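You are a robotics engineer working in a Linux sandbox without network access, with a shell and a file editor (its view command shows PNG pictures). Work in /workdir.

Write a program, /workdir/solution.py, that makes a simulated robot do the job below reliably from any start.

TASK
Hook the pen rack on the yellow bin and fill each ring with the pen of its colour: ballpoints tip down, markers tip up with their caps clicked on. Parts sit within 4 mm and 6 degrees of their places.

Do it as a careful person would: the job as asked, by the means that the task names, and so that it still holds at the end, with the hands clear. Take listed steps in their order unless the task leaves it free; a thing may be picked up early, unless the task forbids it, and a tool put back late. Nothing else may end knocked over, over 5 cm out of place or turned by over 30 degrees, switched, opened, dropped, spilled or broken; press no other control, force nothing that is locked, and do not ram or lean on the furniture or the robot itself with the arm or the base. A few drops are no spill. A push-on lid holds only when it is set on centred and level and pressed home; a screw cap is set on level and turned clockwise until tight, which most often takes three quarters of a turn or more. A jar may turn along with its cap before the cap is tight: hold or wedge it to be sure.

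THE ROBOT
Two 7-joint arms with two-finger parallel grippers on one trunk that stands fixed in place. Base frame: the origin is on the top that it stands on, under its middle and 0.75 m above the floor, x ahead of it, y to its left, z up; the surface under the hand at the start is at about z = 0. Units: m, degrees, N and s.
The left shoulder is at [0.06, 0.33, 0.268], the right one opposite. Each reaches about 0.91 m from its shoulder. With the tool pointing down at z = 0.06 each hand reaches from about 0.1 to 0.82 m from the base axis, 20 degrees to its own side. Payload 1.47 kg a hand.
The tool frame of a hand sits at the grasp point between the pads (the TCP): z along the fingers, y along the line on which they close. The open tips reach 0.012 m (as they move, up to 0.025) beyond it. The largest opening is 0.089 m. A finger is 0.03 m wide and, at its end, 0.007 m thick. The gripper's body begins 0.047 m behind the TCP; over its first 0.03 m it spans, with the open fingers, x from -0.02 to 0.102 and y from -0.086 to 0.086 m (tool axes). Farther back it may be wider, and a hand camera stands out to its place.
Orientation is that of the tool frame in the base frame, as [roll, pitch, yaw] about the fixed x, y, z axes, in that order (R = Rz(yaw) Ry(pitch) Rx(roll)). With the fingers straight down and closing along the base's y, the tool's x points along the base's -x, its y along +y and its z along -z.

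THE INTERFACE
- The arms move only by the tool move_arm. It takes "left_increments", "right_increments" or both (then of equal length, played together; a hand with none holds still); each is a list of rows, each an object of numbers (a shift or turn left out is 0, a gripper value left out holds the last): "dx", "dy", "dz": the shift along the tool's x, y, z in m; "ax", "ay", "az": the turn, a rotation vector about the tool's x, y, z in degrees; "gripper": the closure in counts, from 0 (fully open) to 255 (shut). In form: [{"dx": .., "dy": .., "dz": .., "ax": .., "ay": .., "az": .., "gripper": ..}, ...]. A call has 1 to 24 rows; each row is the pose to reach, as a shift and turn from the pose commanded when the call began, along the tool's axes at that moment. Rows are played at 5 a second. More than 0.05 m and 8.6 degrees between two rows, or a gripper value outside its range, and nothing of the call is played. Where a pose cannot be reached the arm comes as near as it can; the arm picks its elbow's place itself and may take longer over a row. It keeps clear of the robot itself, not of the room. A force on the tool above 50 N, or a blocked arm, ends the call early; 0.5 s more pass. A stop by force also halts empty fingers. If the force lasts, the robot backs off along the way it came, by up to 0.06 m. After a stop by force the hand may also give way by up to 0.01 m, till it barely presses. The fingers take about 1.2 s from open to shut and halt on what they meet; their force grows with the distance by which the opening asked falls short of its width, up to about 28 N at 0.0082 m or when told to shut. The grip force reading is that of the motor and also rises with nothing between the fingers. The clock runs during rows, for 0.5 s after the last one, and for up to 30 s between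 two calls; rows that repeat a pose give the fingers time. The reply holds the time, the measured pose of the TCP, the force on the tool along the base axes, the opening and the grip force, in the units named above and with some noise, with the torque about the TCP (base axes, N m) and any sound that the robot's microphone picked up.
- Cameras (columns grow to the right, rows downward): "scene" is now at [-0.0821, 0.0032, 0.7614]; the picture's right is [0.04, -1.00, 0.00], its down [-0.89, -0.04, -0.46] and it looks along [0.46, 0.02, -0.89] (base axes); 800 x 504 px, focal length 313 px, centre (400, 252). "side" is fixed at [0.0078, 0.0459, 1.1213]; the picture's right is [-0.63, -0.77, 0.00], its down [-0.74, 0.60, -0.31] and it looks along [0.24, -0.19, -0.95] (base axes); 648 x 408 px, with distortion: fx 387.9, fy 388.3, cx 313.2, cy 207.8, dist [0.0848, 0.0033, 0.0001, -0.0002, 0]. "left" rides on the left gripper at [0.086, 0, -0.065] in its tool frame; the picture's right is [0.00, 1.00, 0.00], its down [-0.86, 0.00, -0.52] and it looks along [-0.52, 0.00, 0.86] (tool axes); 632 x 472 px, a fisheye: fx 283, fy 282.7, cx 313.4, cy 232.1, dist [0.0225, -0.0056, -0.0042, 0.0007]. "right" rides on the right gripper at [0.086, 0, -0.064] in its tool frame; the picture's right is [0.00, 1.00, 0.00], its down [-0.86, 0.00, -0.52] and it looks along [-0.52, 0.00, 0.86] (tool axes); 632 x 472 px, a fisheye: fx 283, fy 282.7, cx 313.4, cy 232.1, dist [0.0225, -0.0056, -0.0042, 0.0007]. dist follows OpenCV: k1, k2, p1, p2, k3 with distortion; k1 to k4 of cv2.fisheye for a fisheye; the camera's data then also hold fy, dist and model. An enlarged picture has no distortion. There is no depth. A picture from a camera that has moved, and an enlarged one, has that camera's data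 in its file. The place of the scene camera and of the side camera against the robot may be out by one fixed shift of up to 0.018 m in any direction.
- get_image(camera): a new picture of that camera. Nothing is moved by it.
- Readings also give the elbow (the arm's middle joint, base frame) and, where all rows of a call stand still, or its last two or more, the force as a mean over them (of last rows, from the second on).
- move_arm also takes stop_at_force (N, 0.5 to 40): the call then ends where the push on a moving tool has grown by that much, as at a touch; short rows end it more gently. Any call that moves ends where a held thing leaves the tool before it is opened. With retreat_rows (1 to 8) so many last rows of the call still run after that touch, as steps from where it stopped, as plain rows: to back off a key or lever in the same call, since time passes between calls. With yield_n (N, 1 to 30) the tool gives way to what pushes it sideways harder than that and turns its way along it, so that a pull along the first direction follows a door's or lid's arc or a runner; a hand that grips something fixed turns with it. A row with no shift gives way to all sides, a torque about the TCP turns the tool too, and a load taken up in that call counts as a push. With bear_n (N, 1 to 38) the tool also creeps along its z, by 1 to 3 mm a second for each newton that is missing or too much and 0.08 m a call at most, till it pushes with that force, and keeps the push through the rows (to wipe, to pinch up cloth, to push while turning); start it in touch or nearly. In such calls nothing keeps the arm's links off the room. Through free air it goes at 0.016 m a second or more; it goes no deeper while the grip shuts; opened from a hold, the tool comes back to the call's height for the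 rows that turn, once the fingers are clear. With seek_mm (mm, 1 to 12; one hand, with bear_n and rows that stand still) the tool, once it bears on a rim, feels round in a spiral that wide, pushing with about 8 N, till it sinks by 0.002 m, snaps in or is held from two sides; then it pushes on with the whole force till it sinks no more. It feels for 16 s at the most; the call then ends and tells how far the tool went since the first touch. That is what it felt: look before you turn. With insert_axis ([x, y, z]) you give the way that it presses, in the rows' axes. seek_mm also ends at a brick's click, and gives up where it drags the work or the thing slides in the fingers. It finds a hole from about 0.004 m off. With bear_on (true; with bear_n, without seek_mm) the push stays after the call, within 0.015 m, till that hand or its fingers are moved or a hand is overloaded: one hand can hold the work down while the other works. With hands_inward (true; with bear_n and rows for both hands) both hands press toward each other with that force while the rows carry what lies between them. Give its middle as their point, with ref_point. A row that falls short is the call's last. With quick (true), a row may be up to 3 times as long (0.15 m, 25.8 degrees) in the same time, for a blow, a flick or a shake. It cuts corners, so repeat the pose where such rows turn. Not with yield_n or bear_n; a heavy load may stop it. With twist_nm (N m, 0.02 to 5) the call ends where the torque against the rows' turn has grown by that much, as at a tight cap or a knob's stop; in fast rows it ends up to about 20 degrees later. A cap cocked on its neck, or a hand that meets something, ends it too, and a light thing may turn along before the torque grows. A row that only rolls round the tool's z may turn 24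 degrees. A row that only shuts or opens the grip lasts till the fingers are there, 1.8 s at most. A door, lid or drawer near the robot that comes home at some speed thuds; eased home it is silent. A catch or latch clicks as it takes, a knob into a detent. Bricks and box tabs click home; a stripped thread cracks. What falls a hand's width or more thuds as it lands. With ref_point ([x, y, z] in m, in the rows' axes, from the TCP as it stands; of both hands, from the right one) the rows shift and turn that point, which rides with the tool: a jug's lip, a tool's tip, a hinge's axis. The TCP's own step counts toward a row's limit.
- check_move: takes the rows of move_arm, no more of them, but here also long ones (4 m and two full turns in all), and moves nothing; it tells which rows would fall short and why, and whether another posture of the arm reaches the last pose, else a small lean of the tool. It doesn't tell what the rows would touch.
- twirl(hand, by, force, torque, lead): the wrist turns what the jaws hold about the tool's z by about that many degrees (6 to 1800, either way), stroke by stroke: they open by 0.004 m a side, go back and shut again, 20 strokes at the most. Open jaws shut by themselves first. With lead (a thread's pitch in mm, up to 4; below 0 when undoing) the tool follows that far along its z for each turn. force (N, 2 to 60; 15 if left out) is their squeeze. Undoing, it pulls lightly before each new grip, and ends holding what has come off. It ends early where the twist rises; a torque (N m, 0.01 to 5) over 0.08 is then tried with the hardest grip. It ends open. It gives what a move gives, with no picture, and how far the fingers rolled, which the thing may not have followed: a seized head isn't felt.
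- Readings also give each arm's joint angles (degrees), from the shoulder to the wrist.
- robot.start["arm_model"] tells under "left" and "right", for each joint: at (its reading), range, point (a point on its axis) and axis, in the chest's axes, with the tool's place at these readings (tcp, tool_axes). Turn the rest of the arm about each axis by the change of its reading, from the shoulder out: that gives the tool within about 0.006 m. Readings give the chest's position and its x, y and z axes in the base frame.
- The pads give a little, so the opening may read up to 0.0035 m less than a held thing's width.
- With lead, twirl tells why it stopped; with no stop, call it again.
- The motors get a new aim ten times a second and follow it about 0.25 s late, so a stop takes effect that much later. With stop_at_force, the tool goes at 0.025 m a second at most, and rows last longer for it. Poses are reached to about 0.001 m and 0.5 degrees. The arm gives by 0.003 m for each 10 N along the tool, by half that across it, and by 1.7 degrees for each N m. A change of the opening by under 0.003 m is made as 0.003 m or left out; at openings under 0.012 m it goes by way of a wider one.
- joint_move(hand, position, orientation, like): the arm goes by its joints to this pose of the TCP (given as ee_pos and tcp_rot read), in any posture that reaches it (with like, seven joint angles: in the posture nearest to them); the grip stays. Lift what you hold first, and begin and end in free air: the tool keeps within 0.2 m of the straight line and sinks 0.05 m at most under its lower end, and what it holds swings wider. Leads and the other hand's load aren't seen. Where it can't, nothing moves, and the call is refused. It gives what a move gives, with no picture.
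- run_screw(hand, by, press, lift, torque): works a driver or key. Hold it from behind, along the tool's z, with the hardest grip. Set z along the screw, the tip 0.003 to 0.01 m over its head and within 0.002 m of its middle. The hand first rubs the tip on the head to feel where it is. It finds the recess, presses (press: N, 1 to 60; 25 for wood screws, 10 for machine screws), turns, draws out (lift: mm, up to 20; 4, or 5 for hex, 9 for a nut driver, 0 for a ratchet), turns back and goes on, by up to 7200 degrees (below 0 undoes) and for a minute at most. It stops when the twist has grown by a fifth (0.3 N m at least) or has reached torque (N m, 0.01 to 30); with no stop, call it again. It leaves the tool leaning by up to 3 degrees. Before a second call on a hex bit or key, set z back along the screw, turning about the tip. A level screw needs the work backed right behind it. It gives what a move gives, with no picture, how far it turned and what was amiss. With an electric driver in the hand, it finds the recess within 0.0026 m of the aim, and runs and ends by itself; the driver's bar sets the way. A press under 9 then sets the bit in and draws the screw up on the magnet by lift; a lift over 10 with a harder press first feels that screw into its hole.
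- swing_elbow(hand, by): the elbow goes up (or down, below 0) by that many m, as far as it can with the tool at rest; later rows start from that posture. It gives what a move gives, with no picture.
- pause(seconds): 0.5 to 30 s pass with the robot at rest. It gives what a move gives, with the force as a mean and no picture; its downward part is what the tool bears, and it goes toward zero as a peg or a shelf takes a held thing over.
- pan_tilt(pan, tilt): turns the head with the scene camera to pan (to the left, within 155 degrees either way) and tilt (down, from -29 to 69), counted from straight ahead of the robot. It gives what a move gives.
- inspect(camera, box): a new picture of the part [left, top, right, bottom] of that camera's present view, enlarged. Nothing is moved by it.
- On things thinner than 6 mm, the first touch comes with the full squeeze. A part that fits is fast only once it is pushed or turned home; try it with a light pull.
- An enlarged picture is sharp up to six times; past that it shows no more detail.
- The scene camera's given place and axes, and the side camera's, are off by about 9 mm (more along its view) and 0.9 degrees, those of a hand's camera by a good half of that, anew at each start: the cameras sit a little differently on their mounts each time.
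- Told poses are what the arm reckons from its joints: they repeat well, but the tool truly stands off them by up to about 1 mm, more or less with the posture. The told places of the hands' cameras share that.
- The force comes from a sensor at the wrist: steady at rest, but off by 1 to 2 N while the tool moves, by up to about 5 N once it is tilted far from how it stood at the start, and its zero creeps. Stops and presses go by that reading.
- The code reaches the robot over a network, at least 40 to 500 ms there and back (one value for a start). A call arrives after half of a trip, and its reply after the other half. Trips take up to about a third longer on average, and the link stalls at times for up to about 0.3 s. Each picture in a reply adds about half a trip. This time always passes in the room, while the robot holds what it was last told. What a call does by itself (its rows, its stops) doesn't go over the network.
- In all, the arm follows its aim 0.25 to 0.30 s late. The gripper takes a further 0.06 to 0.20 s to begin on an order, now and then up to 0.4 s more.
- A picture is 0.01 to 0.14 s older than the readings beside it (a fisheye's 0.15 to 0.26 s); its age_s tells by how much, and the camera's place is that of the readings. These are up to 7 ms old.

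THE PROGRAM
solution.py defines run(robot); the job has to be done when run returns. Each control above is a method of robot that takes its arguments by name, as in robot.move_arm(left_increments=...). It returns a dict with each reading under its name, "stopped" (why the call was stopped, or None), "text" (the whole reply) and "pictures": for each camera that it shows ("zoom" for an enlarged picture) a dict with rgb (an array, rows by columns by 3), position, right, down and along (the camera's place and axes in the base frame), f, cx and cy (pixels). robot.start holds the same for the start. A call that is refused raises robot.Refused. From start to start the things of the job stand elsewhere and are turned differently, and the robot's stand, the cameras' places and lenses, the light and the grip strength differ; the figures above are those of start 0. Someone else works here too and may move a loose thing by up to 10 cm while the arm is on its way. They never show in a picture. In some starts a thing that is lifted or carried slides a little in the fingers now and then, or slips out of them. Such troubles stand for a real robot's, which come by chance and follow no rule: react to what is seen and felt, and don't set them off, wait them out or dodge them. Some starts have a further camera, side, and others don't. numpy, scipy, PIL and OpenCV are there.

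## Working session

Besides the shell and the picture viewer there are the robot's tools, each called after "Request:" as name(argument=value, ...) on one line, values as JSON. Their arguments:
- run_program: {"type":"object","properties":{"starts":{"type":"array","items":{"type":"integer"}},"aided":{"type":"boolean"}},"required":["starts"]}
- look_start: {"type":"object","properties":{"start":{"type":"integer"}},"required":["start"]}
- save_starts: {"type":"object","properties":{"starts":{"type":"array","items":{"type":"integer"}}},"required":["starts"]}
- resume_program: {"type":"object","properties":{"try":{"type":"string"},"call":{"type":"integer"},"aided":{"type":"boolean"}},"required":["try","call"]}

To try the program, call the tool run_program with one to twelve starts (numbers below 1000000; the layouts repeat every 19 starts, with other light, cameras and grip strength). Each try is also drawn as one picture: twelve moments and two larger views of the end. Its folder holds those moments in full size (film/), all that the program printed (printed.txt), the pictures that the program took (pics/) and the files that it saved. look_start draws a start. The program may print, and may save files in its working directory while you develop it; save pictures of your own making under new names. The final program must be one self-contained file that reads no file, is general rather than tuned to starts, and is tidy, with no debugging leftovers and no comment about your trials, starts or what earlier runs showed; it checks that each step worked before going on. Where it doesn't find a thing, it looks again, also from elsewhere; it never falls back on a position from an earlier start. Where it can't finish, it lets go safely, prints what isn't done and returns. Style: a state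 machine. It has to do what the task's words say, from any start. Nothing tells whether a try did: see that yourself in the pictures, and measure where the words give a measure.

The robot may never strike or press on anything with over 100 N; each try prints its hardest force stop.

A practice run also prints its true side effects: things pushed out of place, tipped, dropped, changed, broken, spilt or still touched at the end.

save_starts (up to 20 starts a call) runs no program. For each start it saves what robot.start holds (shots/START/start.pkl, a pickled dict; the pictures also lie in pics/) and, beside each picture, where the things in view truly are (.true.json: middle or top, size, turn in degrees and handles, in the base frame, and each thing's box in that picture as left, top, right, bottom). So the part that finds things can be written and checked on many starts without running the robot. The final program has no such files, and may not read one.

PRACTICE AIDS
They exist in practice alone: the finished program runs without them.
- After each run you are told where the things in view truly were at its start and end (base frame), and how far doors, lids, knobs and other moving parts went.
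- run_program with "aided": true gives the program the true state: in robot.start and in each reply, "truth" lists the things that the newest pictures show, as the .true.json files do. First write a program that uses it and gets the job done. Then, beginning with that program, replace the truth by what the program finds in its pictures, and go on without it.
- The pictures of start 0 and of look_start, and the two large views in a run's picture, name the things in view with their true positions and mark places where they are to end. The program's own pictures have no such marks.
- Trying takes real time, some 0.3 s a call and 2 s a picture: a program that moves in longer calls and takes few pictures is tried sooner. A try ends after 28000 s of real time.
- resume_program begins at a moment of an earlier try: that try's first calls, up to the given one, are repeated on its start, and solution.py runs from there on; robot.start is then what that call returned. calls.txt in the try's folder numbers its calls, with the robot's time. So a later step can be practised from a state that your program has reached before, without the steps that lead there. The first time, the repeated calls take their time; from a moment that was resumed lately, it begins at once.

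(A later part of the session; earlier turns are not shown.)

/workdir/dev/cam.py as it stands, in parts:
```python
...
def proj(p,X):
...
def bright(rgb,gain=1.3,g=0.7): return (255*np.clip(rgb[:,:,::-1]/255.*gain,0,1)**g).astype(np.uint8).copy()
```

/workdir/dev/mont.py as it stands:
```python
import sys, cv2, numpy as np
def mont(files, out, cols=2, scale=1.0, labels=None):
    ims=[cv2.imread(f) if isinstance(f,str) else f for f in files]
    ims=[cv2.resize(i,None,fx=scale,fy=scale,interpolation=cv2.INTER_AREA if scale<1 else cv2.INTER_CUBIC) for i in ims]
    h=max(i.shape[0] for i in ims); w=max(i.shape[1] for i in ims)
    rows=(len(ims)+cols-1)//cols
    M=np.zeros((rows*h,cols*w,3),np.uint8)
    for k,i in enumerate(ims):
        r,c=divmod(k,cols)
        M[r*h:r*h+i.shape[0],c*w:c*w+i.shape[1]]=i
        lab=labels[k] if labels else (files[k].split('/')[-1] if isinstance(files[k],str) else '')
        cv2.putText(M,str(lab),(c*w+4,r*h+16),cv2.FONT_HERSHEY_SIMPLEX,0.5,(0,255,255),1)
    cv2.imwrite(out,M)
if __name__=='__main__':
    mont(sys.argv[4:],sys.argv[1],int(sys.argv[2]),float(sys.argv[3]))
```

View /workdir/dev/m.png

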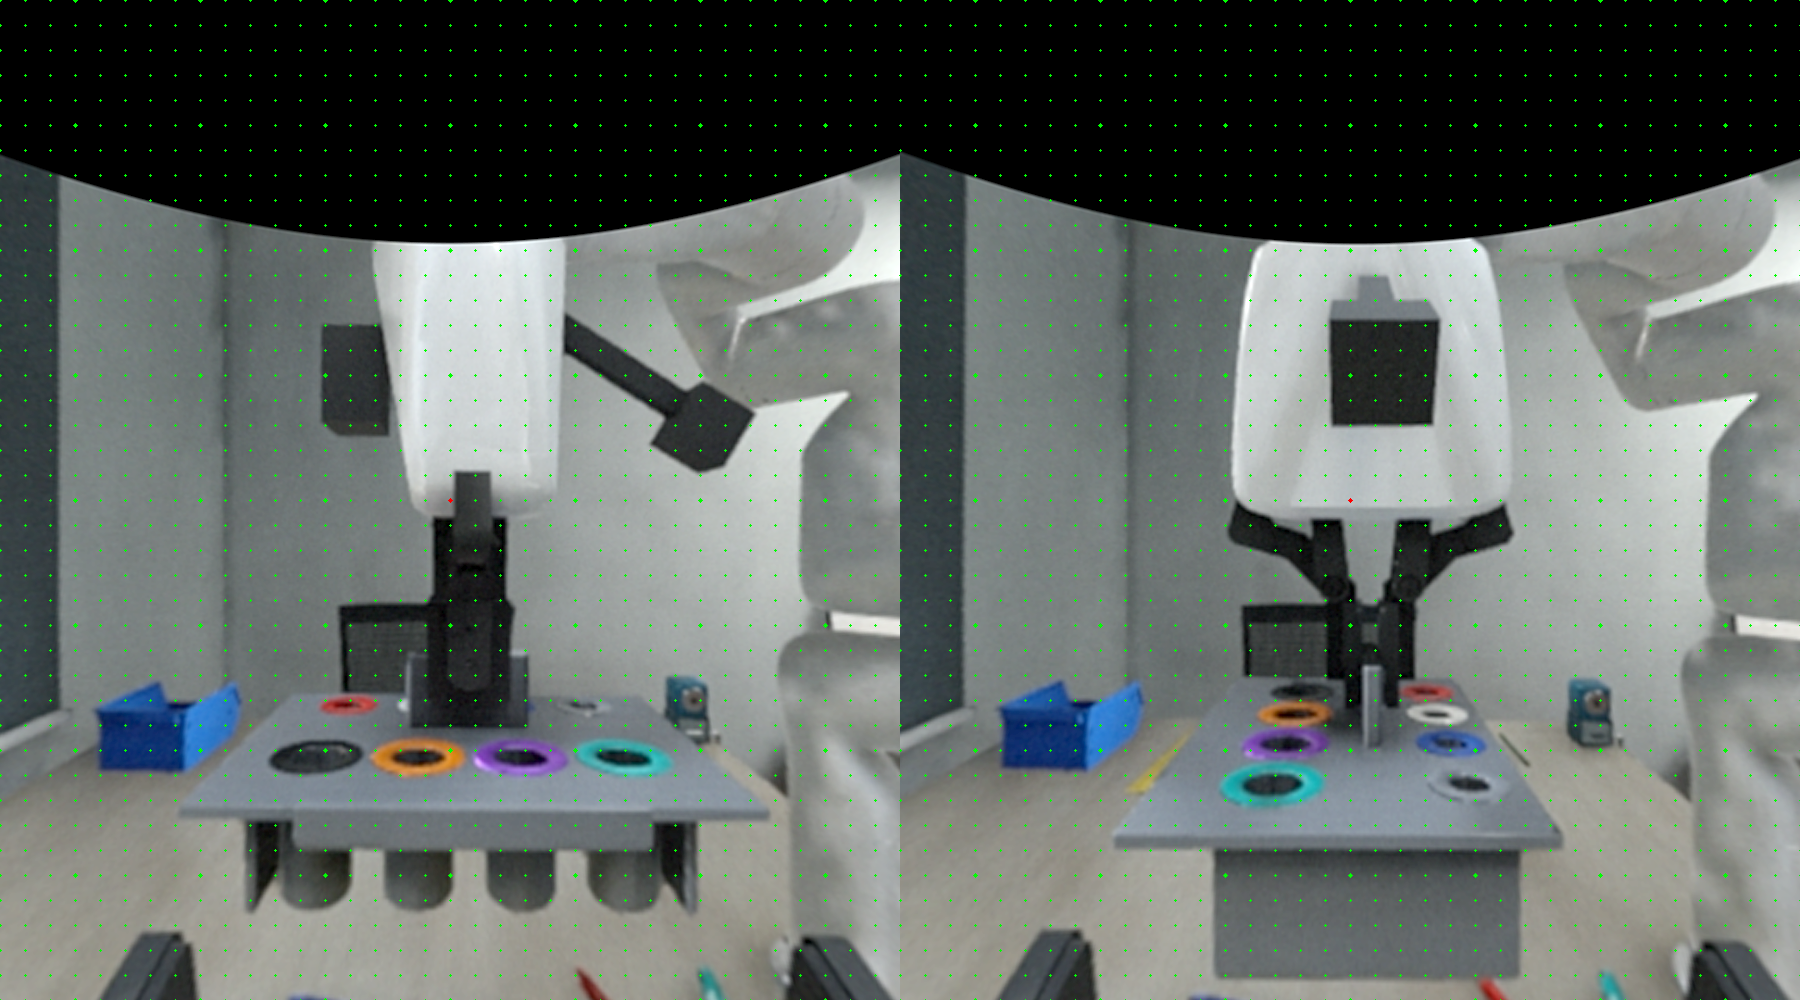

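View /workdir/dev/m2.png

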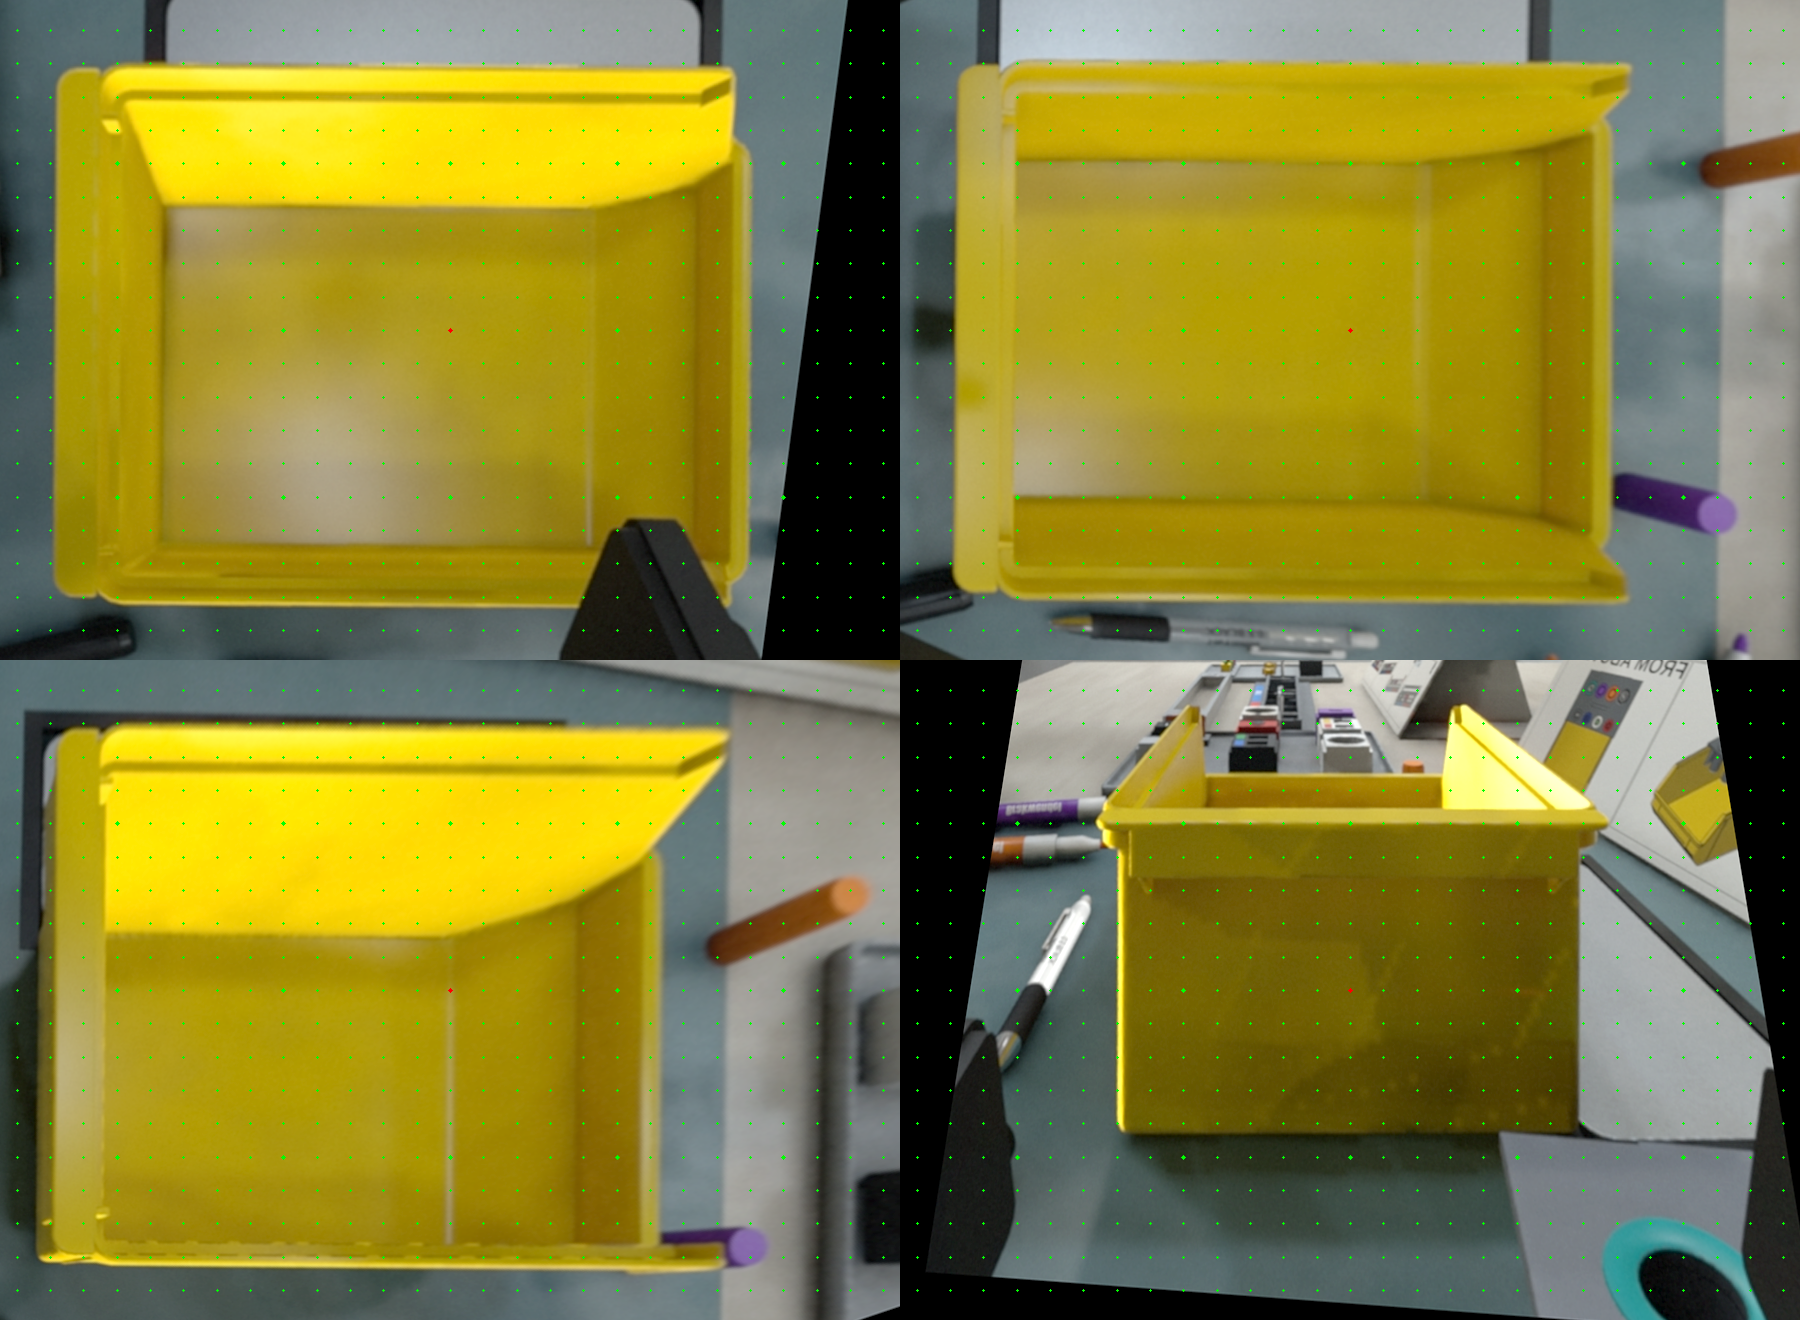

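```bash
cd /workdir; cat > src/a_head.py <<'E'
"""Hook the pen rack on the yellow bin, stand each pen in the ring of its colour and cap the open markers."""
import itertools
import math
import time
from collections import Counter, namedtuple

import cv2
import numpy as np
from scipy.ndimage import gaussian_filter1d
from scipy.optimize import least_squares
from scipy.spatial import cKDTree
from scipy.spatial.transform import Rotation

HANDS = ("left", "right")
UP = np.array([0.0, 0.0, 1.0])


class Trouble(Exception):
    """A step did not work; the state machine decides how to go on."""


# ---------------------------------------------------------------- geometry

def unit(vector):
    return np.asarray(vector, float) / np.linalg.norm(vector)


def heading(degrees):
    return np.array([math.cos(math.radians(degrees)), math.sin(math.radians(degrees)), 0.0])


def bearing(vector):
    return math.degrees(math.atan2(vector[1], vector[0]))


def wrap(degrees):
    return (degrees + 180) % 360 - 180


def turn(axis, degrees):
    return Rotation.from_euler(axis, degrees, degrees=True).as_matrix()


def pose(position, rotation=np.eye(3)):
    matrix = np.eye(4)
    matrix[:3, :3], matrix[:3, 3] = rotation, position
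    return matrix


def level_pose(x, y, z, yaw):
    return pose([x, y, z], turn("z", yaw))


def shifted(matrix, shift):
    return pose(matrix[:3, 3] + shift, matrix[:3, :3])


def carry(matrix, points):
    """Points given in the frame `matrix`, in the frame around it."""
    return np.asarray(points) @ matrix[:3, :3].T + matrix[:3, 3]


def inverse(matrix):
    return pose(-matrix[:3, :3].T @ matrix[:3, 3], matrix[:3, :3].T)


def gap(one, other):
    """Distance and angle between two poses."""
    angle = Rotation.from_matrix(one[:3, :3].T @ other[:3, :3]).magnitude()
    return np.linalg.norm(one[:3, 3] - other[:3, 3]), math.degrees(angle)


def fingers_down(yaw, lean=0.0):
    """Tool axes with the camera side toward `yaw` and the wrist leant that way by `lean`."""
    return turn("z", yaw) @ turn("y", lean) @ np.diag([1.0, -1.0, -1.0])
E
cat > dev/kin0.py <<'E'
exec(open('src/a_head.py').read())
import pickle
def links(model,q):
    G=[np.eye(4)]
    for i in range(7):
        R=Rotation.from_rotvec(unit(model['axis'][i])*np.radians(q[i]-model['at'][i])).as_matrix(); p=np.array(model['point'][i])
        G.append(G[-1]@pose(p-R@p,R))
    return G
if __name__=='__main__':
  for st in (0,5):
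    s=pickle.load(open(f'shots/{st}/start.pkl','rb'))
    for h in HANDS:
        m=s['arm_model'][h]; G=links(m,np.zeros(7))
        print(h,[ (np.round(carry(G[i],m['point'][i]),4).tolist(),np.round(G[i][:3,:3]@m['axis'][i],2).tolist()) for i in range(7)])
        print(np.round(G[7]@pose(m['tcp'],np.array(m['tool_axes']).T),3)[:3].tolist())
E
python3 dev/kin0.py
```

```text
left [([0.06, 0.33, 0.0], [0.0, 0.0, -1.0]), ([0.06, 0.33, 0.0], [0.0, 1.0, 0.0]), ([0.0599, 0.33, 0.2931], [0.0, 0.0, -1.0]), ([0.1124, 0.33, 0.2931], [0.0, 1.0, -0.0]), ([0.0348, 0.33, 0.6357], [0.0, 0.0, -1.0]), ([0.0348, 0.33, 0.6357], [0.0, 1.0, -0.0]), ([-0.0411, 0.33, 0.7326], [0.0, 0.0, -1.0])]
[[-1.0, -0.0, -0.0, -0.041], [0.0, -1.0, -0.0, 0.33], [-0.0, -0.0, 1.0, 0.882]]
right [([0.06, -0.33, 0.0], [0.0, 0.0, 1.0]), ([0.06, -0.33, 0.0], [0.0, 1.0, 0.0]), ([0.06, -0.33, 0.293], [-0.0, -0.0, 1.0]), ([0.1125, -0.33, 0.293], [0.0, 1.0, 0.0]), ([0.035, -0.33, 0.6355], [-0.0, 0.0, 1.0]), ([0.035, -0.33, 0.6355], [0.0, 1.0, 0.0]), ([-0.0409, -0.3301, 0.7324], [0.0, -0.0, 1.0])]
[[-1.0, -0.0, 0.0, -0.041], [0.0, -1.0, -0.0, -0.33], [0.0, -0.0, 1.0, 0.882]]
left [([0.06, 0.33, 0.0], [0.0, 0.0, -1.0]), ([0.06, 0.33, 0.0], [0.0, 1.0, 0.0]), ([0.06, 0.33, 0.293], [-0.0, 0.0, -1.0]), ([0.1125, 0.33, 0.2931], [0.0, 1.0, 0.0]), ([0.035, 0.33, 0.6356], [0.0, 0.0, -1.0]), ([0.035, 0.33, 0.6356], [-0.0, 1.0, -0.0]), ([-0.041, 0.33, 0.7326], [0.0, 0.0, -1.0])]
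[[-1.0, 0.0, -0.0, -0.041], [-0.0, -1.0, -0.0, 0.33], [-0.0, -0.0, 1.0, 0.882]]
right [([0.06, -0.33, 0.0], [0.0, 0.0, 1.0]), ([0.06, -0.33, 0.0], [0.0, 1.0, 0.0]), ([0.06, -0.33, 0.293], [0.0, 0.0, 1.0]), ([0.1125, -0.33, 0.293], [0.0, 1.0, -0.0]), ([0.035, -0.33, 0.6355], [0.0, 0.0, 1.0]), ([0.035, -0.33, 0.6355], [0.0, 1.0, -0.0]), ([-0.041, -0.3299, 0.7325], [0.0, 0.0, 1.0])]
[[-1.0, -0.0, 0.0, -0.041], [0.0, -1.0, 0.0, -0.33], [0.0, 0.0, 1.0, 0.882]]
```

```bash
cd /workdir; cat > src/b_arm.py <<'E'


# ---------------------------------------------------------------- the arms' shape and kinematics

def row_of_balls(start, end, radius, count):
    return [(*point, radius) for point in np.linspace(start, end, count)]


# Balls (x, y, z, radius) that fill each link, measured from the shoulder with all joints at zero.
LINK_BALLS = {
    0: row_of_balls((0, 0, -0.25), (0, 0, -0.1), 0.056, 4),
    1: [(0, 0, -0.05, 0.052), (0, 0, 0, 0.052), (0, 0.04, 0, 0.052)],
    2: [(0, 0.085, 0, 0.052), (0, 0.09, 0.06, 0.045), (0, 0.06, 0.11, 0.048), (0, 0, 0.14, 0.052), (0, 0, 0.19, 0.048)],
    3: [(0.01, 0, 0.24, 0.048), (0.0525, 0, 0.293, 0.05), (0.0525, -0.04, 0.293, 0.048)],
    4: [(0.0525, -0.08, 0.293, 0.048), (0.015, -0.085, 0.335, 0.042), (-0.02, -0.05, 0.38, 0.044), (-0.025, 0, 0.42, 0.046)],
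    5: [(-0.025, 0, 0.47, 0.044), (-0.025, 0.015, 0.52, 0.044), (-0.025, 0.045, 0.575, 0.04), (-0.025, 0.05, 0.6355, 0.046)],
    6: [(-0.025, -0.01, 0.6355, 0.046), (-0.065, -0.005, 0.6355, 0.044), (-0.101, 0, 0.635, 0.046), (-0.101, 0, 0.69, 0.046)],
}
# The gripper's body, its camera and its plug, in tool axes.
PALM_BALLS = ([(0, 0, -0.15, 0.046), (0.092, 0, -0.078, 0.025), (0.055, 0, -0.1, 0.012), (-0.044, 0, -0.09, 0.023), (-0.044, 0, -0.11, 0.023)]
              + [(0, y, z, radius) for y in (-0.023, 0.023) for z, radius in ((-0.072, 0.033), (-0.11, 0.037))])
# The mast that carries the head, in the base frame.
MAST_BALLS = np.array(row_of_balls((0, 0, 0.04), (-0.11, 0, 0.68), 0.025, 17) + row_of_balls((-0.07, 0, 0.08), (0.06, 0, 0.08), 0.028, 4)
                      + [(0, 0, 0.02, 0.045), (-0.1, 0, 0.77, 0.07)])
FULL_OPENING = 0.0888
FINGER_HALF_WIDTH = 0.015
CAMERA_PLACE = np.array([0.086, 0.0, -0.065])
CAMERA_AXES = Rotation.from_matrix(np.column_stack([(0, 1, 0), (-0.855, 0, -0.519), (-0.519, 0, 0.855)])).as_matrix()


def fingertip_reach(opening):
    """How far the tips stand beyond the TCP: the fingers swing on links."""
    return math.sqrt(0.055 ** 2 - (opening / 2 - 0.009) ** 2) - 0.030


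def gripper_balls(opening):
    tip, half = fingertip_reach(opening), opening / 2
    balls = list(PALM_BALLS)
    for side in (-1, 1):
        balls += [(x, side * (half + 0.0035), tip - 0.0075, 0.006) for x in (-0.009, 0, 0.009)]
        balls += [(x, side * (half + 0.007), tip - back, 0.009) for x in (-0.007, 0.007) for back in (0.022, 0.036)]
        balls += [(0, side * (half + 0.014), tip - 0.052, 0.015), (0, side * (half + 0.036), tip - 0.066, 0.015)]
    return np.array(balls)


class Chain:
    """One arm's kinematics, for many postures (rows of seven radians) at once."""

    def __init__(self, model, chest):
        self.axes = np.array([unit(axis) for axis in model["axis"]])
        self.points = np.array(model["point"]) + chest
        self.known_at = np.radians(model["at"])
        self.low, self.high = (np.radians(model["range"]) + np.radians([6, -6])).T
        self.tool_then = pose(np.array(model["tcp"]) + chest, Rotation.from_matrix(np.array(model["tool_axes"]).T).as_matrix())
        self.shoulder = self.points[1]
        self.skew = np.array([np.cross(np.eye(3), axis) for axis in self.axes])
        upright = self.links(np.zeros((1, 7)))[0]
        self.ball_link = np.array([link for link, balls in LINK_BALLS.items() for _ in balls])
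        balls = np.array([ball for balls in LINK_BALLS.values() for ball in balls])
        self.ball_radii = balls[:, 3]
        self.ball_points = np.array([carry(inverse(upright[link]), self.shoulder + ball[:3]) for link, ball in zip(self.ball_link, balls)])

    def links(self, postures):
        """How each link has moved since the model's posture: an array of postures x 8 x 4 x 4."""
        angles = (postures - self.known_at)[:, :, None, None]
        spins = np.eye(3) + np.sin(angles) * self.skew + (1 - np.cos(angles)) * (self.skew @ self.skew)
        moves = np.tile(np.eye(4), (len(postures), 8, 1, 1))
        moves[:, 1:, :3, :3] = spins
        moves[:, 1:, :3, 3] = self.points - np.einsum("njab,jb->nja", spins, self.points)
        for link in range(2, 8):
            moves[:, link] = moves[:, link - 1] @ moves[:, link]
        return moves

    def tool(self, postures):
        return self.links(postures)[:, 7] @ self.tool_then

    def balls(self, postures, tool_balls):
        """Middles (postures x balls x 3) and radii of the arm's balls, followed by those that ride on the tool."""
        moves = self.links(postures)
        own, tools = moves[:, self.ball_link], moves[:, 7] @ self.tool_then
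        arm = np.einsum("nsab,sb->nsa", own[:, :, :3, :3], self.ball_points) + own[:, :, :3, 3]
        hand = np.einsum("nab,sb->nsa", tools[:, :3, :3], tool_balls[:, :3]) + tools[:, None, :3, 3]
        return np.concatenate([arm, hand], axis=1), np.r_[self.ball_radii, tool_balls[:, 3]]

    def solve(self, targets, seeds, rounds=40):
        """Postures near the seeds that put the tool at the targets, and which of them do."""
        postures = np.clip(seeds, self.low, self.high)
        targets = np.broadcast_to(targets, (len(postures), 4, 4))
        solved = np.zeros(len(postures), bool)
        for _ in range(rounds):
            open_rows = np.flatnonzero(~solved)
            if not len(open_rows):
                break
            moves = self.links(postures[open_rows])
            tools, wanted = moves[:, 7] @ self.tool_then, targets[open_rows]
            twist = Rotation.from_matrix(wanted[:, :3, :3] @ tools[:, :3, :3].transpose(0, 2, 1)).as_rotvec()
            miss = np.c_[wanted[:, :3, 3] - tools[:, :3, 3], 0.25 * twist]
            solved[open_rows] = np.linalg.norm(miss, axis=1) < 5e-4
            axes = np.einsum("njab,jb->nja", moves[:, :7, :3, :3], self.axes)
            points = np.einsum("njab,jb->nja", moves[:, :7, :3, :3], self.points) + moves[:, :7, :3, 3]
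            slopes = np.concatenate([np.cross(axes, tools[:, None, :3, 3] - points), 0.25 * axes], axis=2)
            step = (slopes @ np.linalg.solve(slopes.transpose(0, 2, 1) @ slopes + 4e-4 * np.eye(6), miss[:, :, None]))[:, :, 0]
            step /= np.maximum(1, np.abs(step).max(axis=1, keepdims=True) / 0.5)
            postures[open_rows] = np.clip(postures[open_rows] + step, self.low, self.high)
        return postures, solved
E
cat > dev/ov.py <<'E'
import sys; sys.path.insert(0,'dev')
exec(open('src/a_head.py').read()+open('src/b_arm.py').read())
from cam import *
from mont import mont
out=[]
for st,c in((0,'scene'),(8,'scene'),(15,'scene'),(0,'side'),(4,'side'),('p','')):
    if st=='p':
        s=pickle.load(open('shots/1/start.pkl','rb')); l=pickle.load(open('runs/006_start1/log.pkl','rb'))[16]; p=l['pics'][1]; rd=l['read']
    else:
        s=pickle.load(open(f'shots/{st}/start.pkl','rb')); p=s['pictures'][c]; rd=s
    im=bright(p['rgb'],1.2)
    B=[MAST_BALLS]
    for h in HANDS:
        ch=Chain(s['arm_model'][h],np.array(s['chest position']))
        if st=='p' and h=='left': continue
        P,r=ch.balls(np.radians([rd[h+'_joint angles']]),gripper_balls(0.088)); B.append(np.c_[P[0],r])
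    for b in np.vstack(B):
        z=(b[:3]-p['position'])@p['along']
        if z>0.15: cv2.circle(im,tuple(int(v) for v in proj(p,b[:3])),int(p['f']*b[3]/z),(0,255,0),1)
    out.append(im)
mont(out,'dev/m.png',2,1)
E
python3 dev/ov.py
```

```text
(no output)
```

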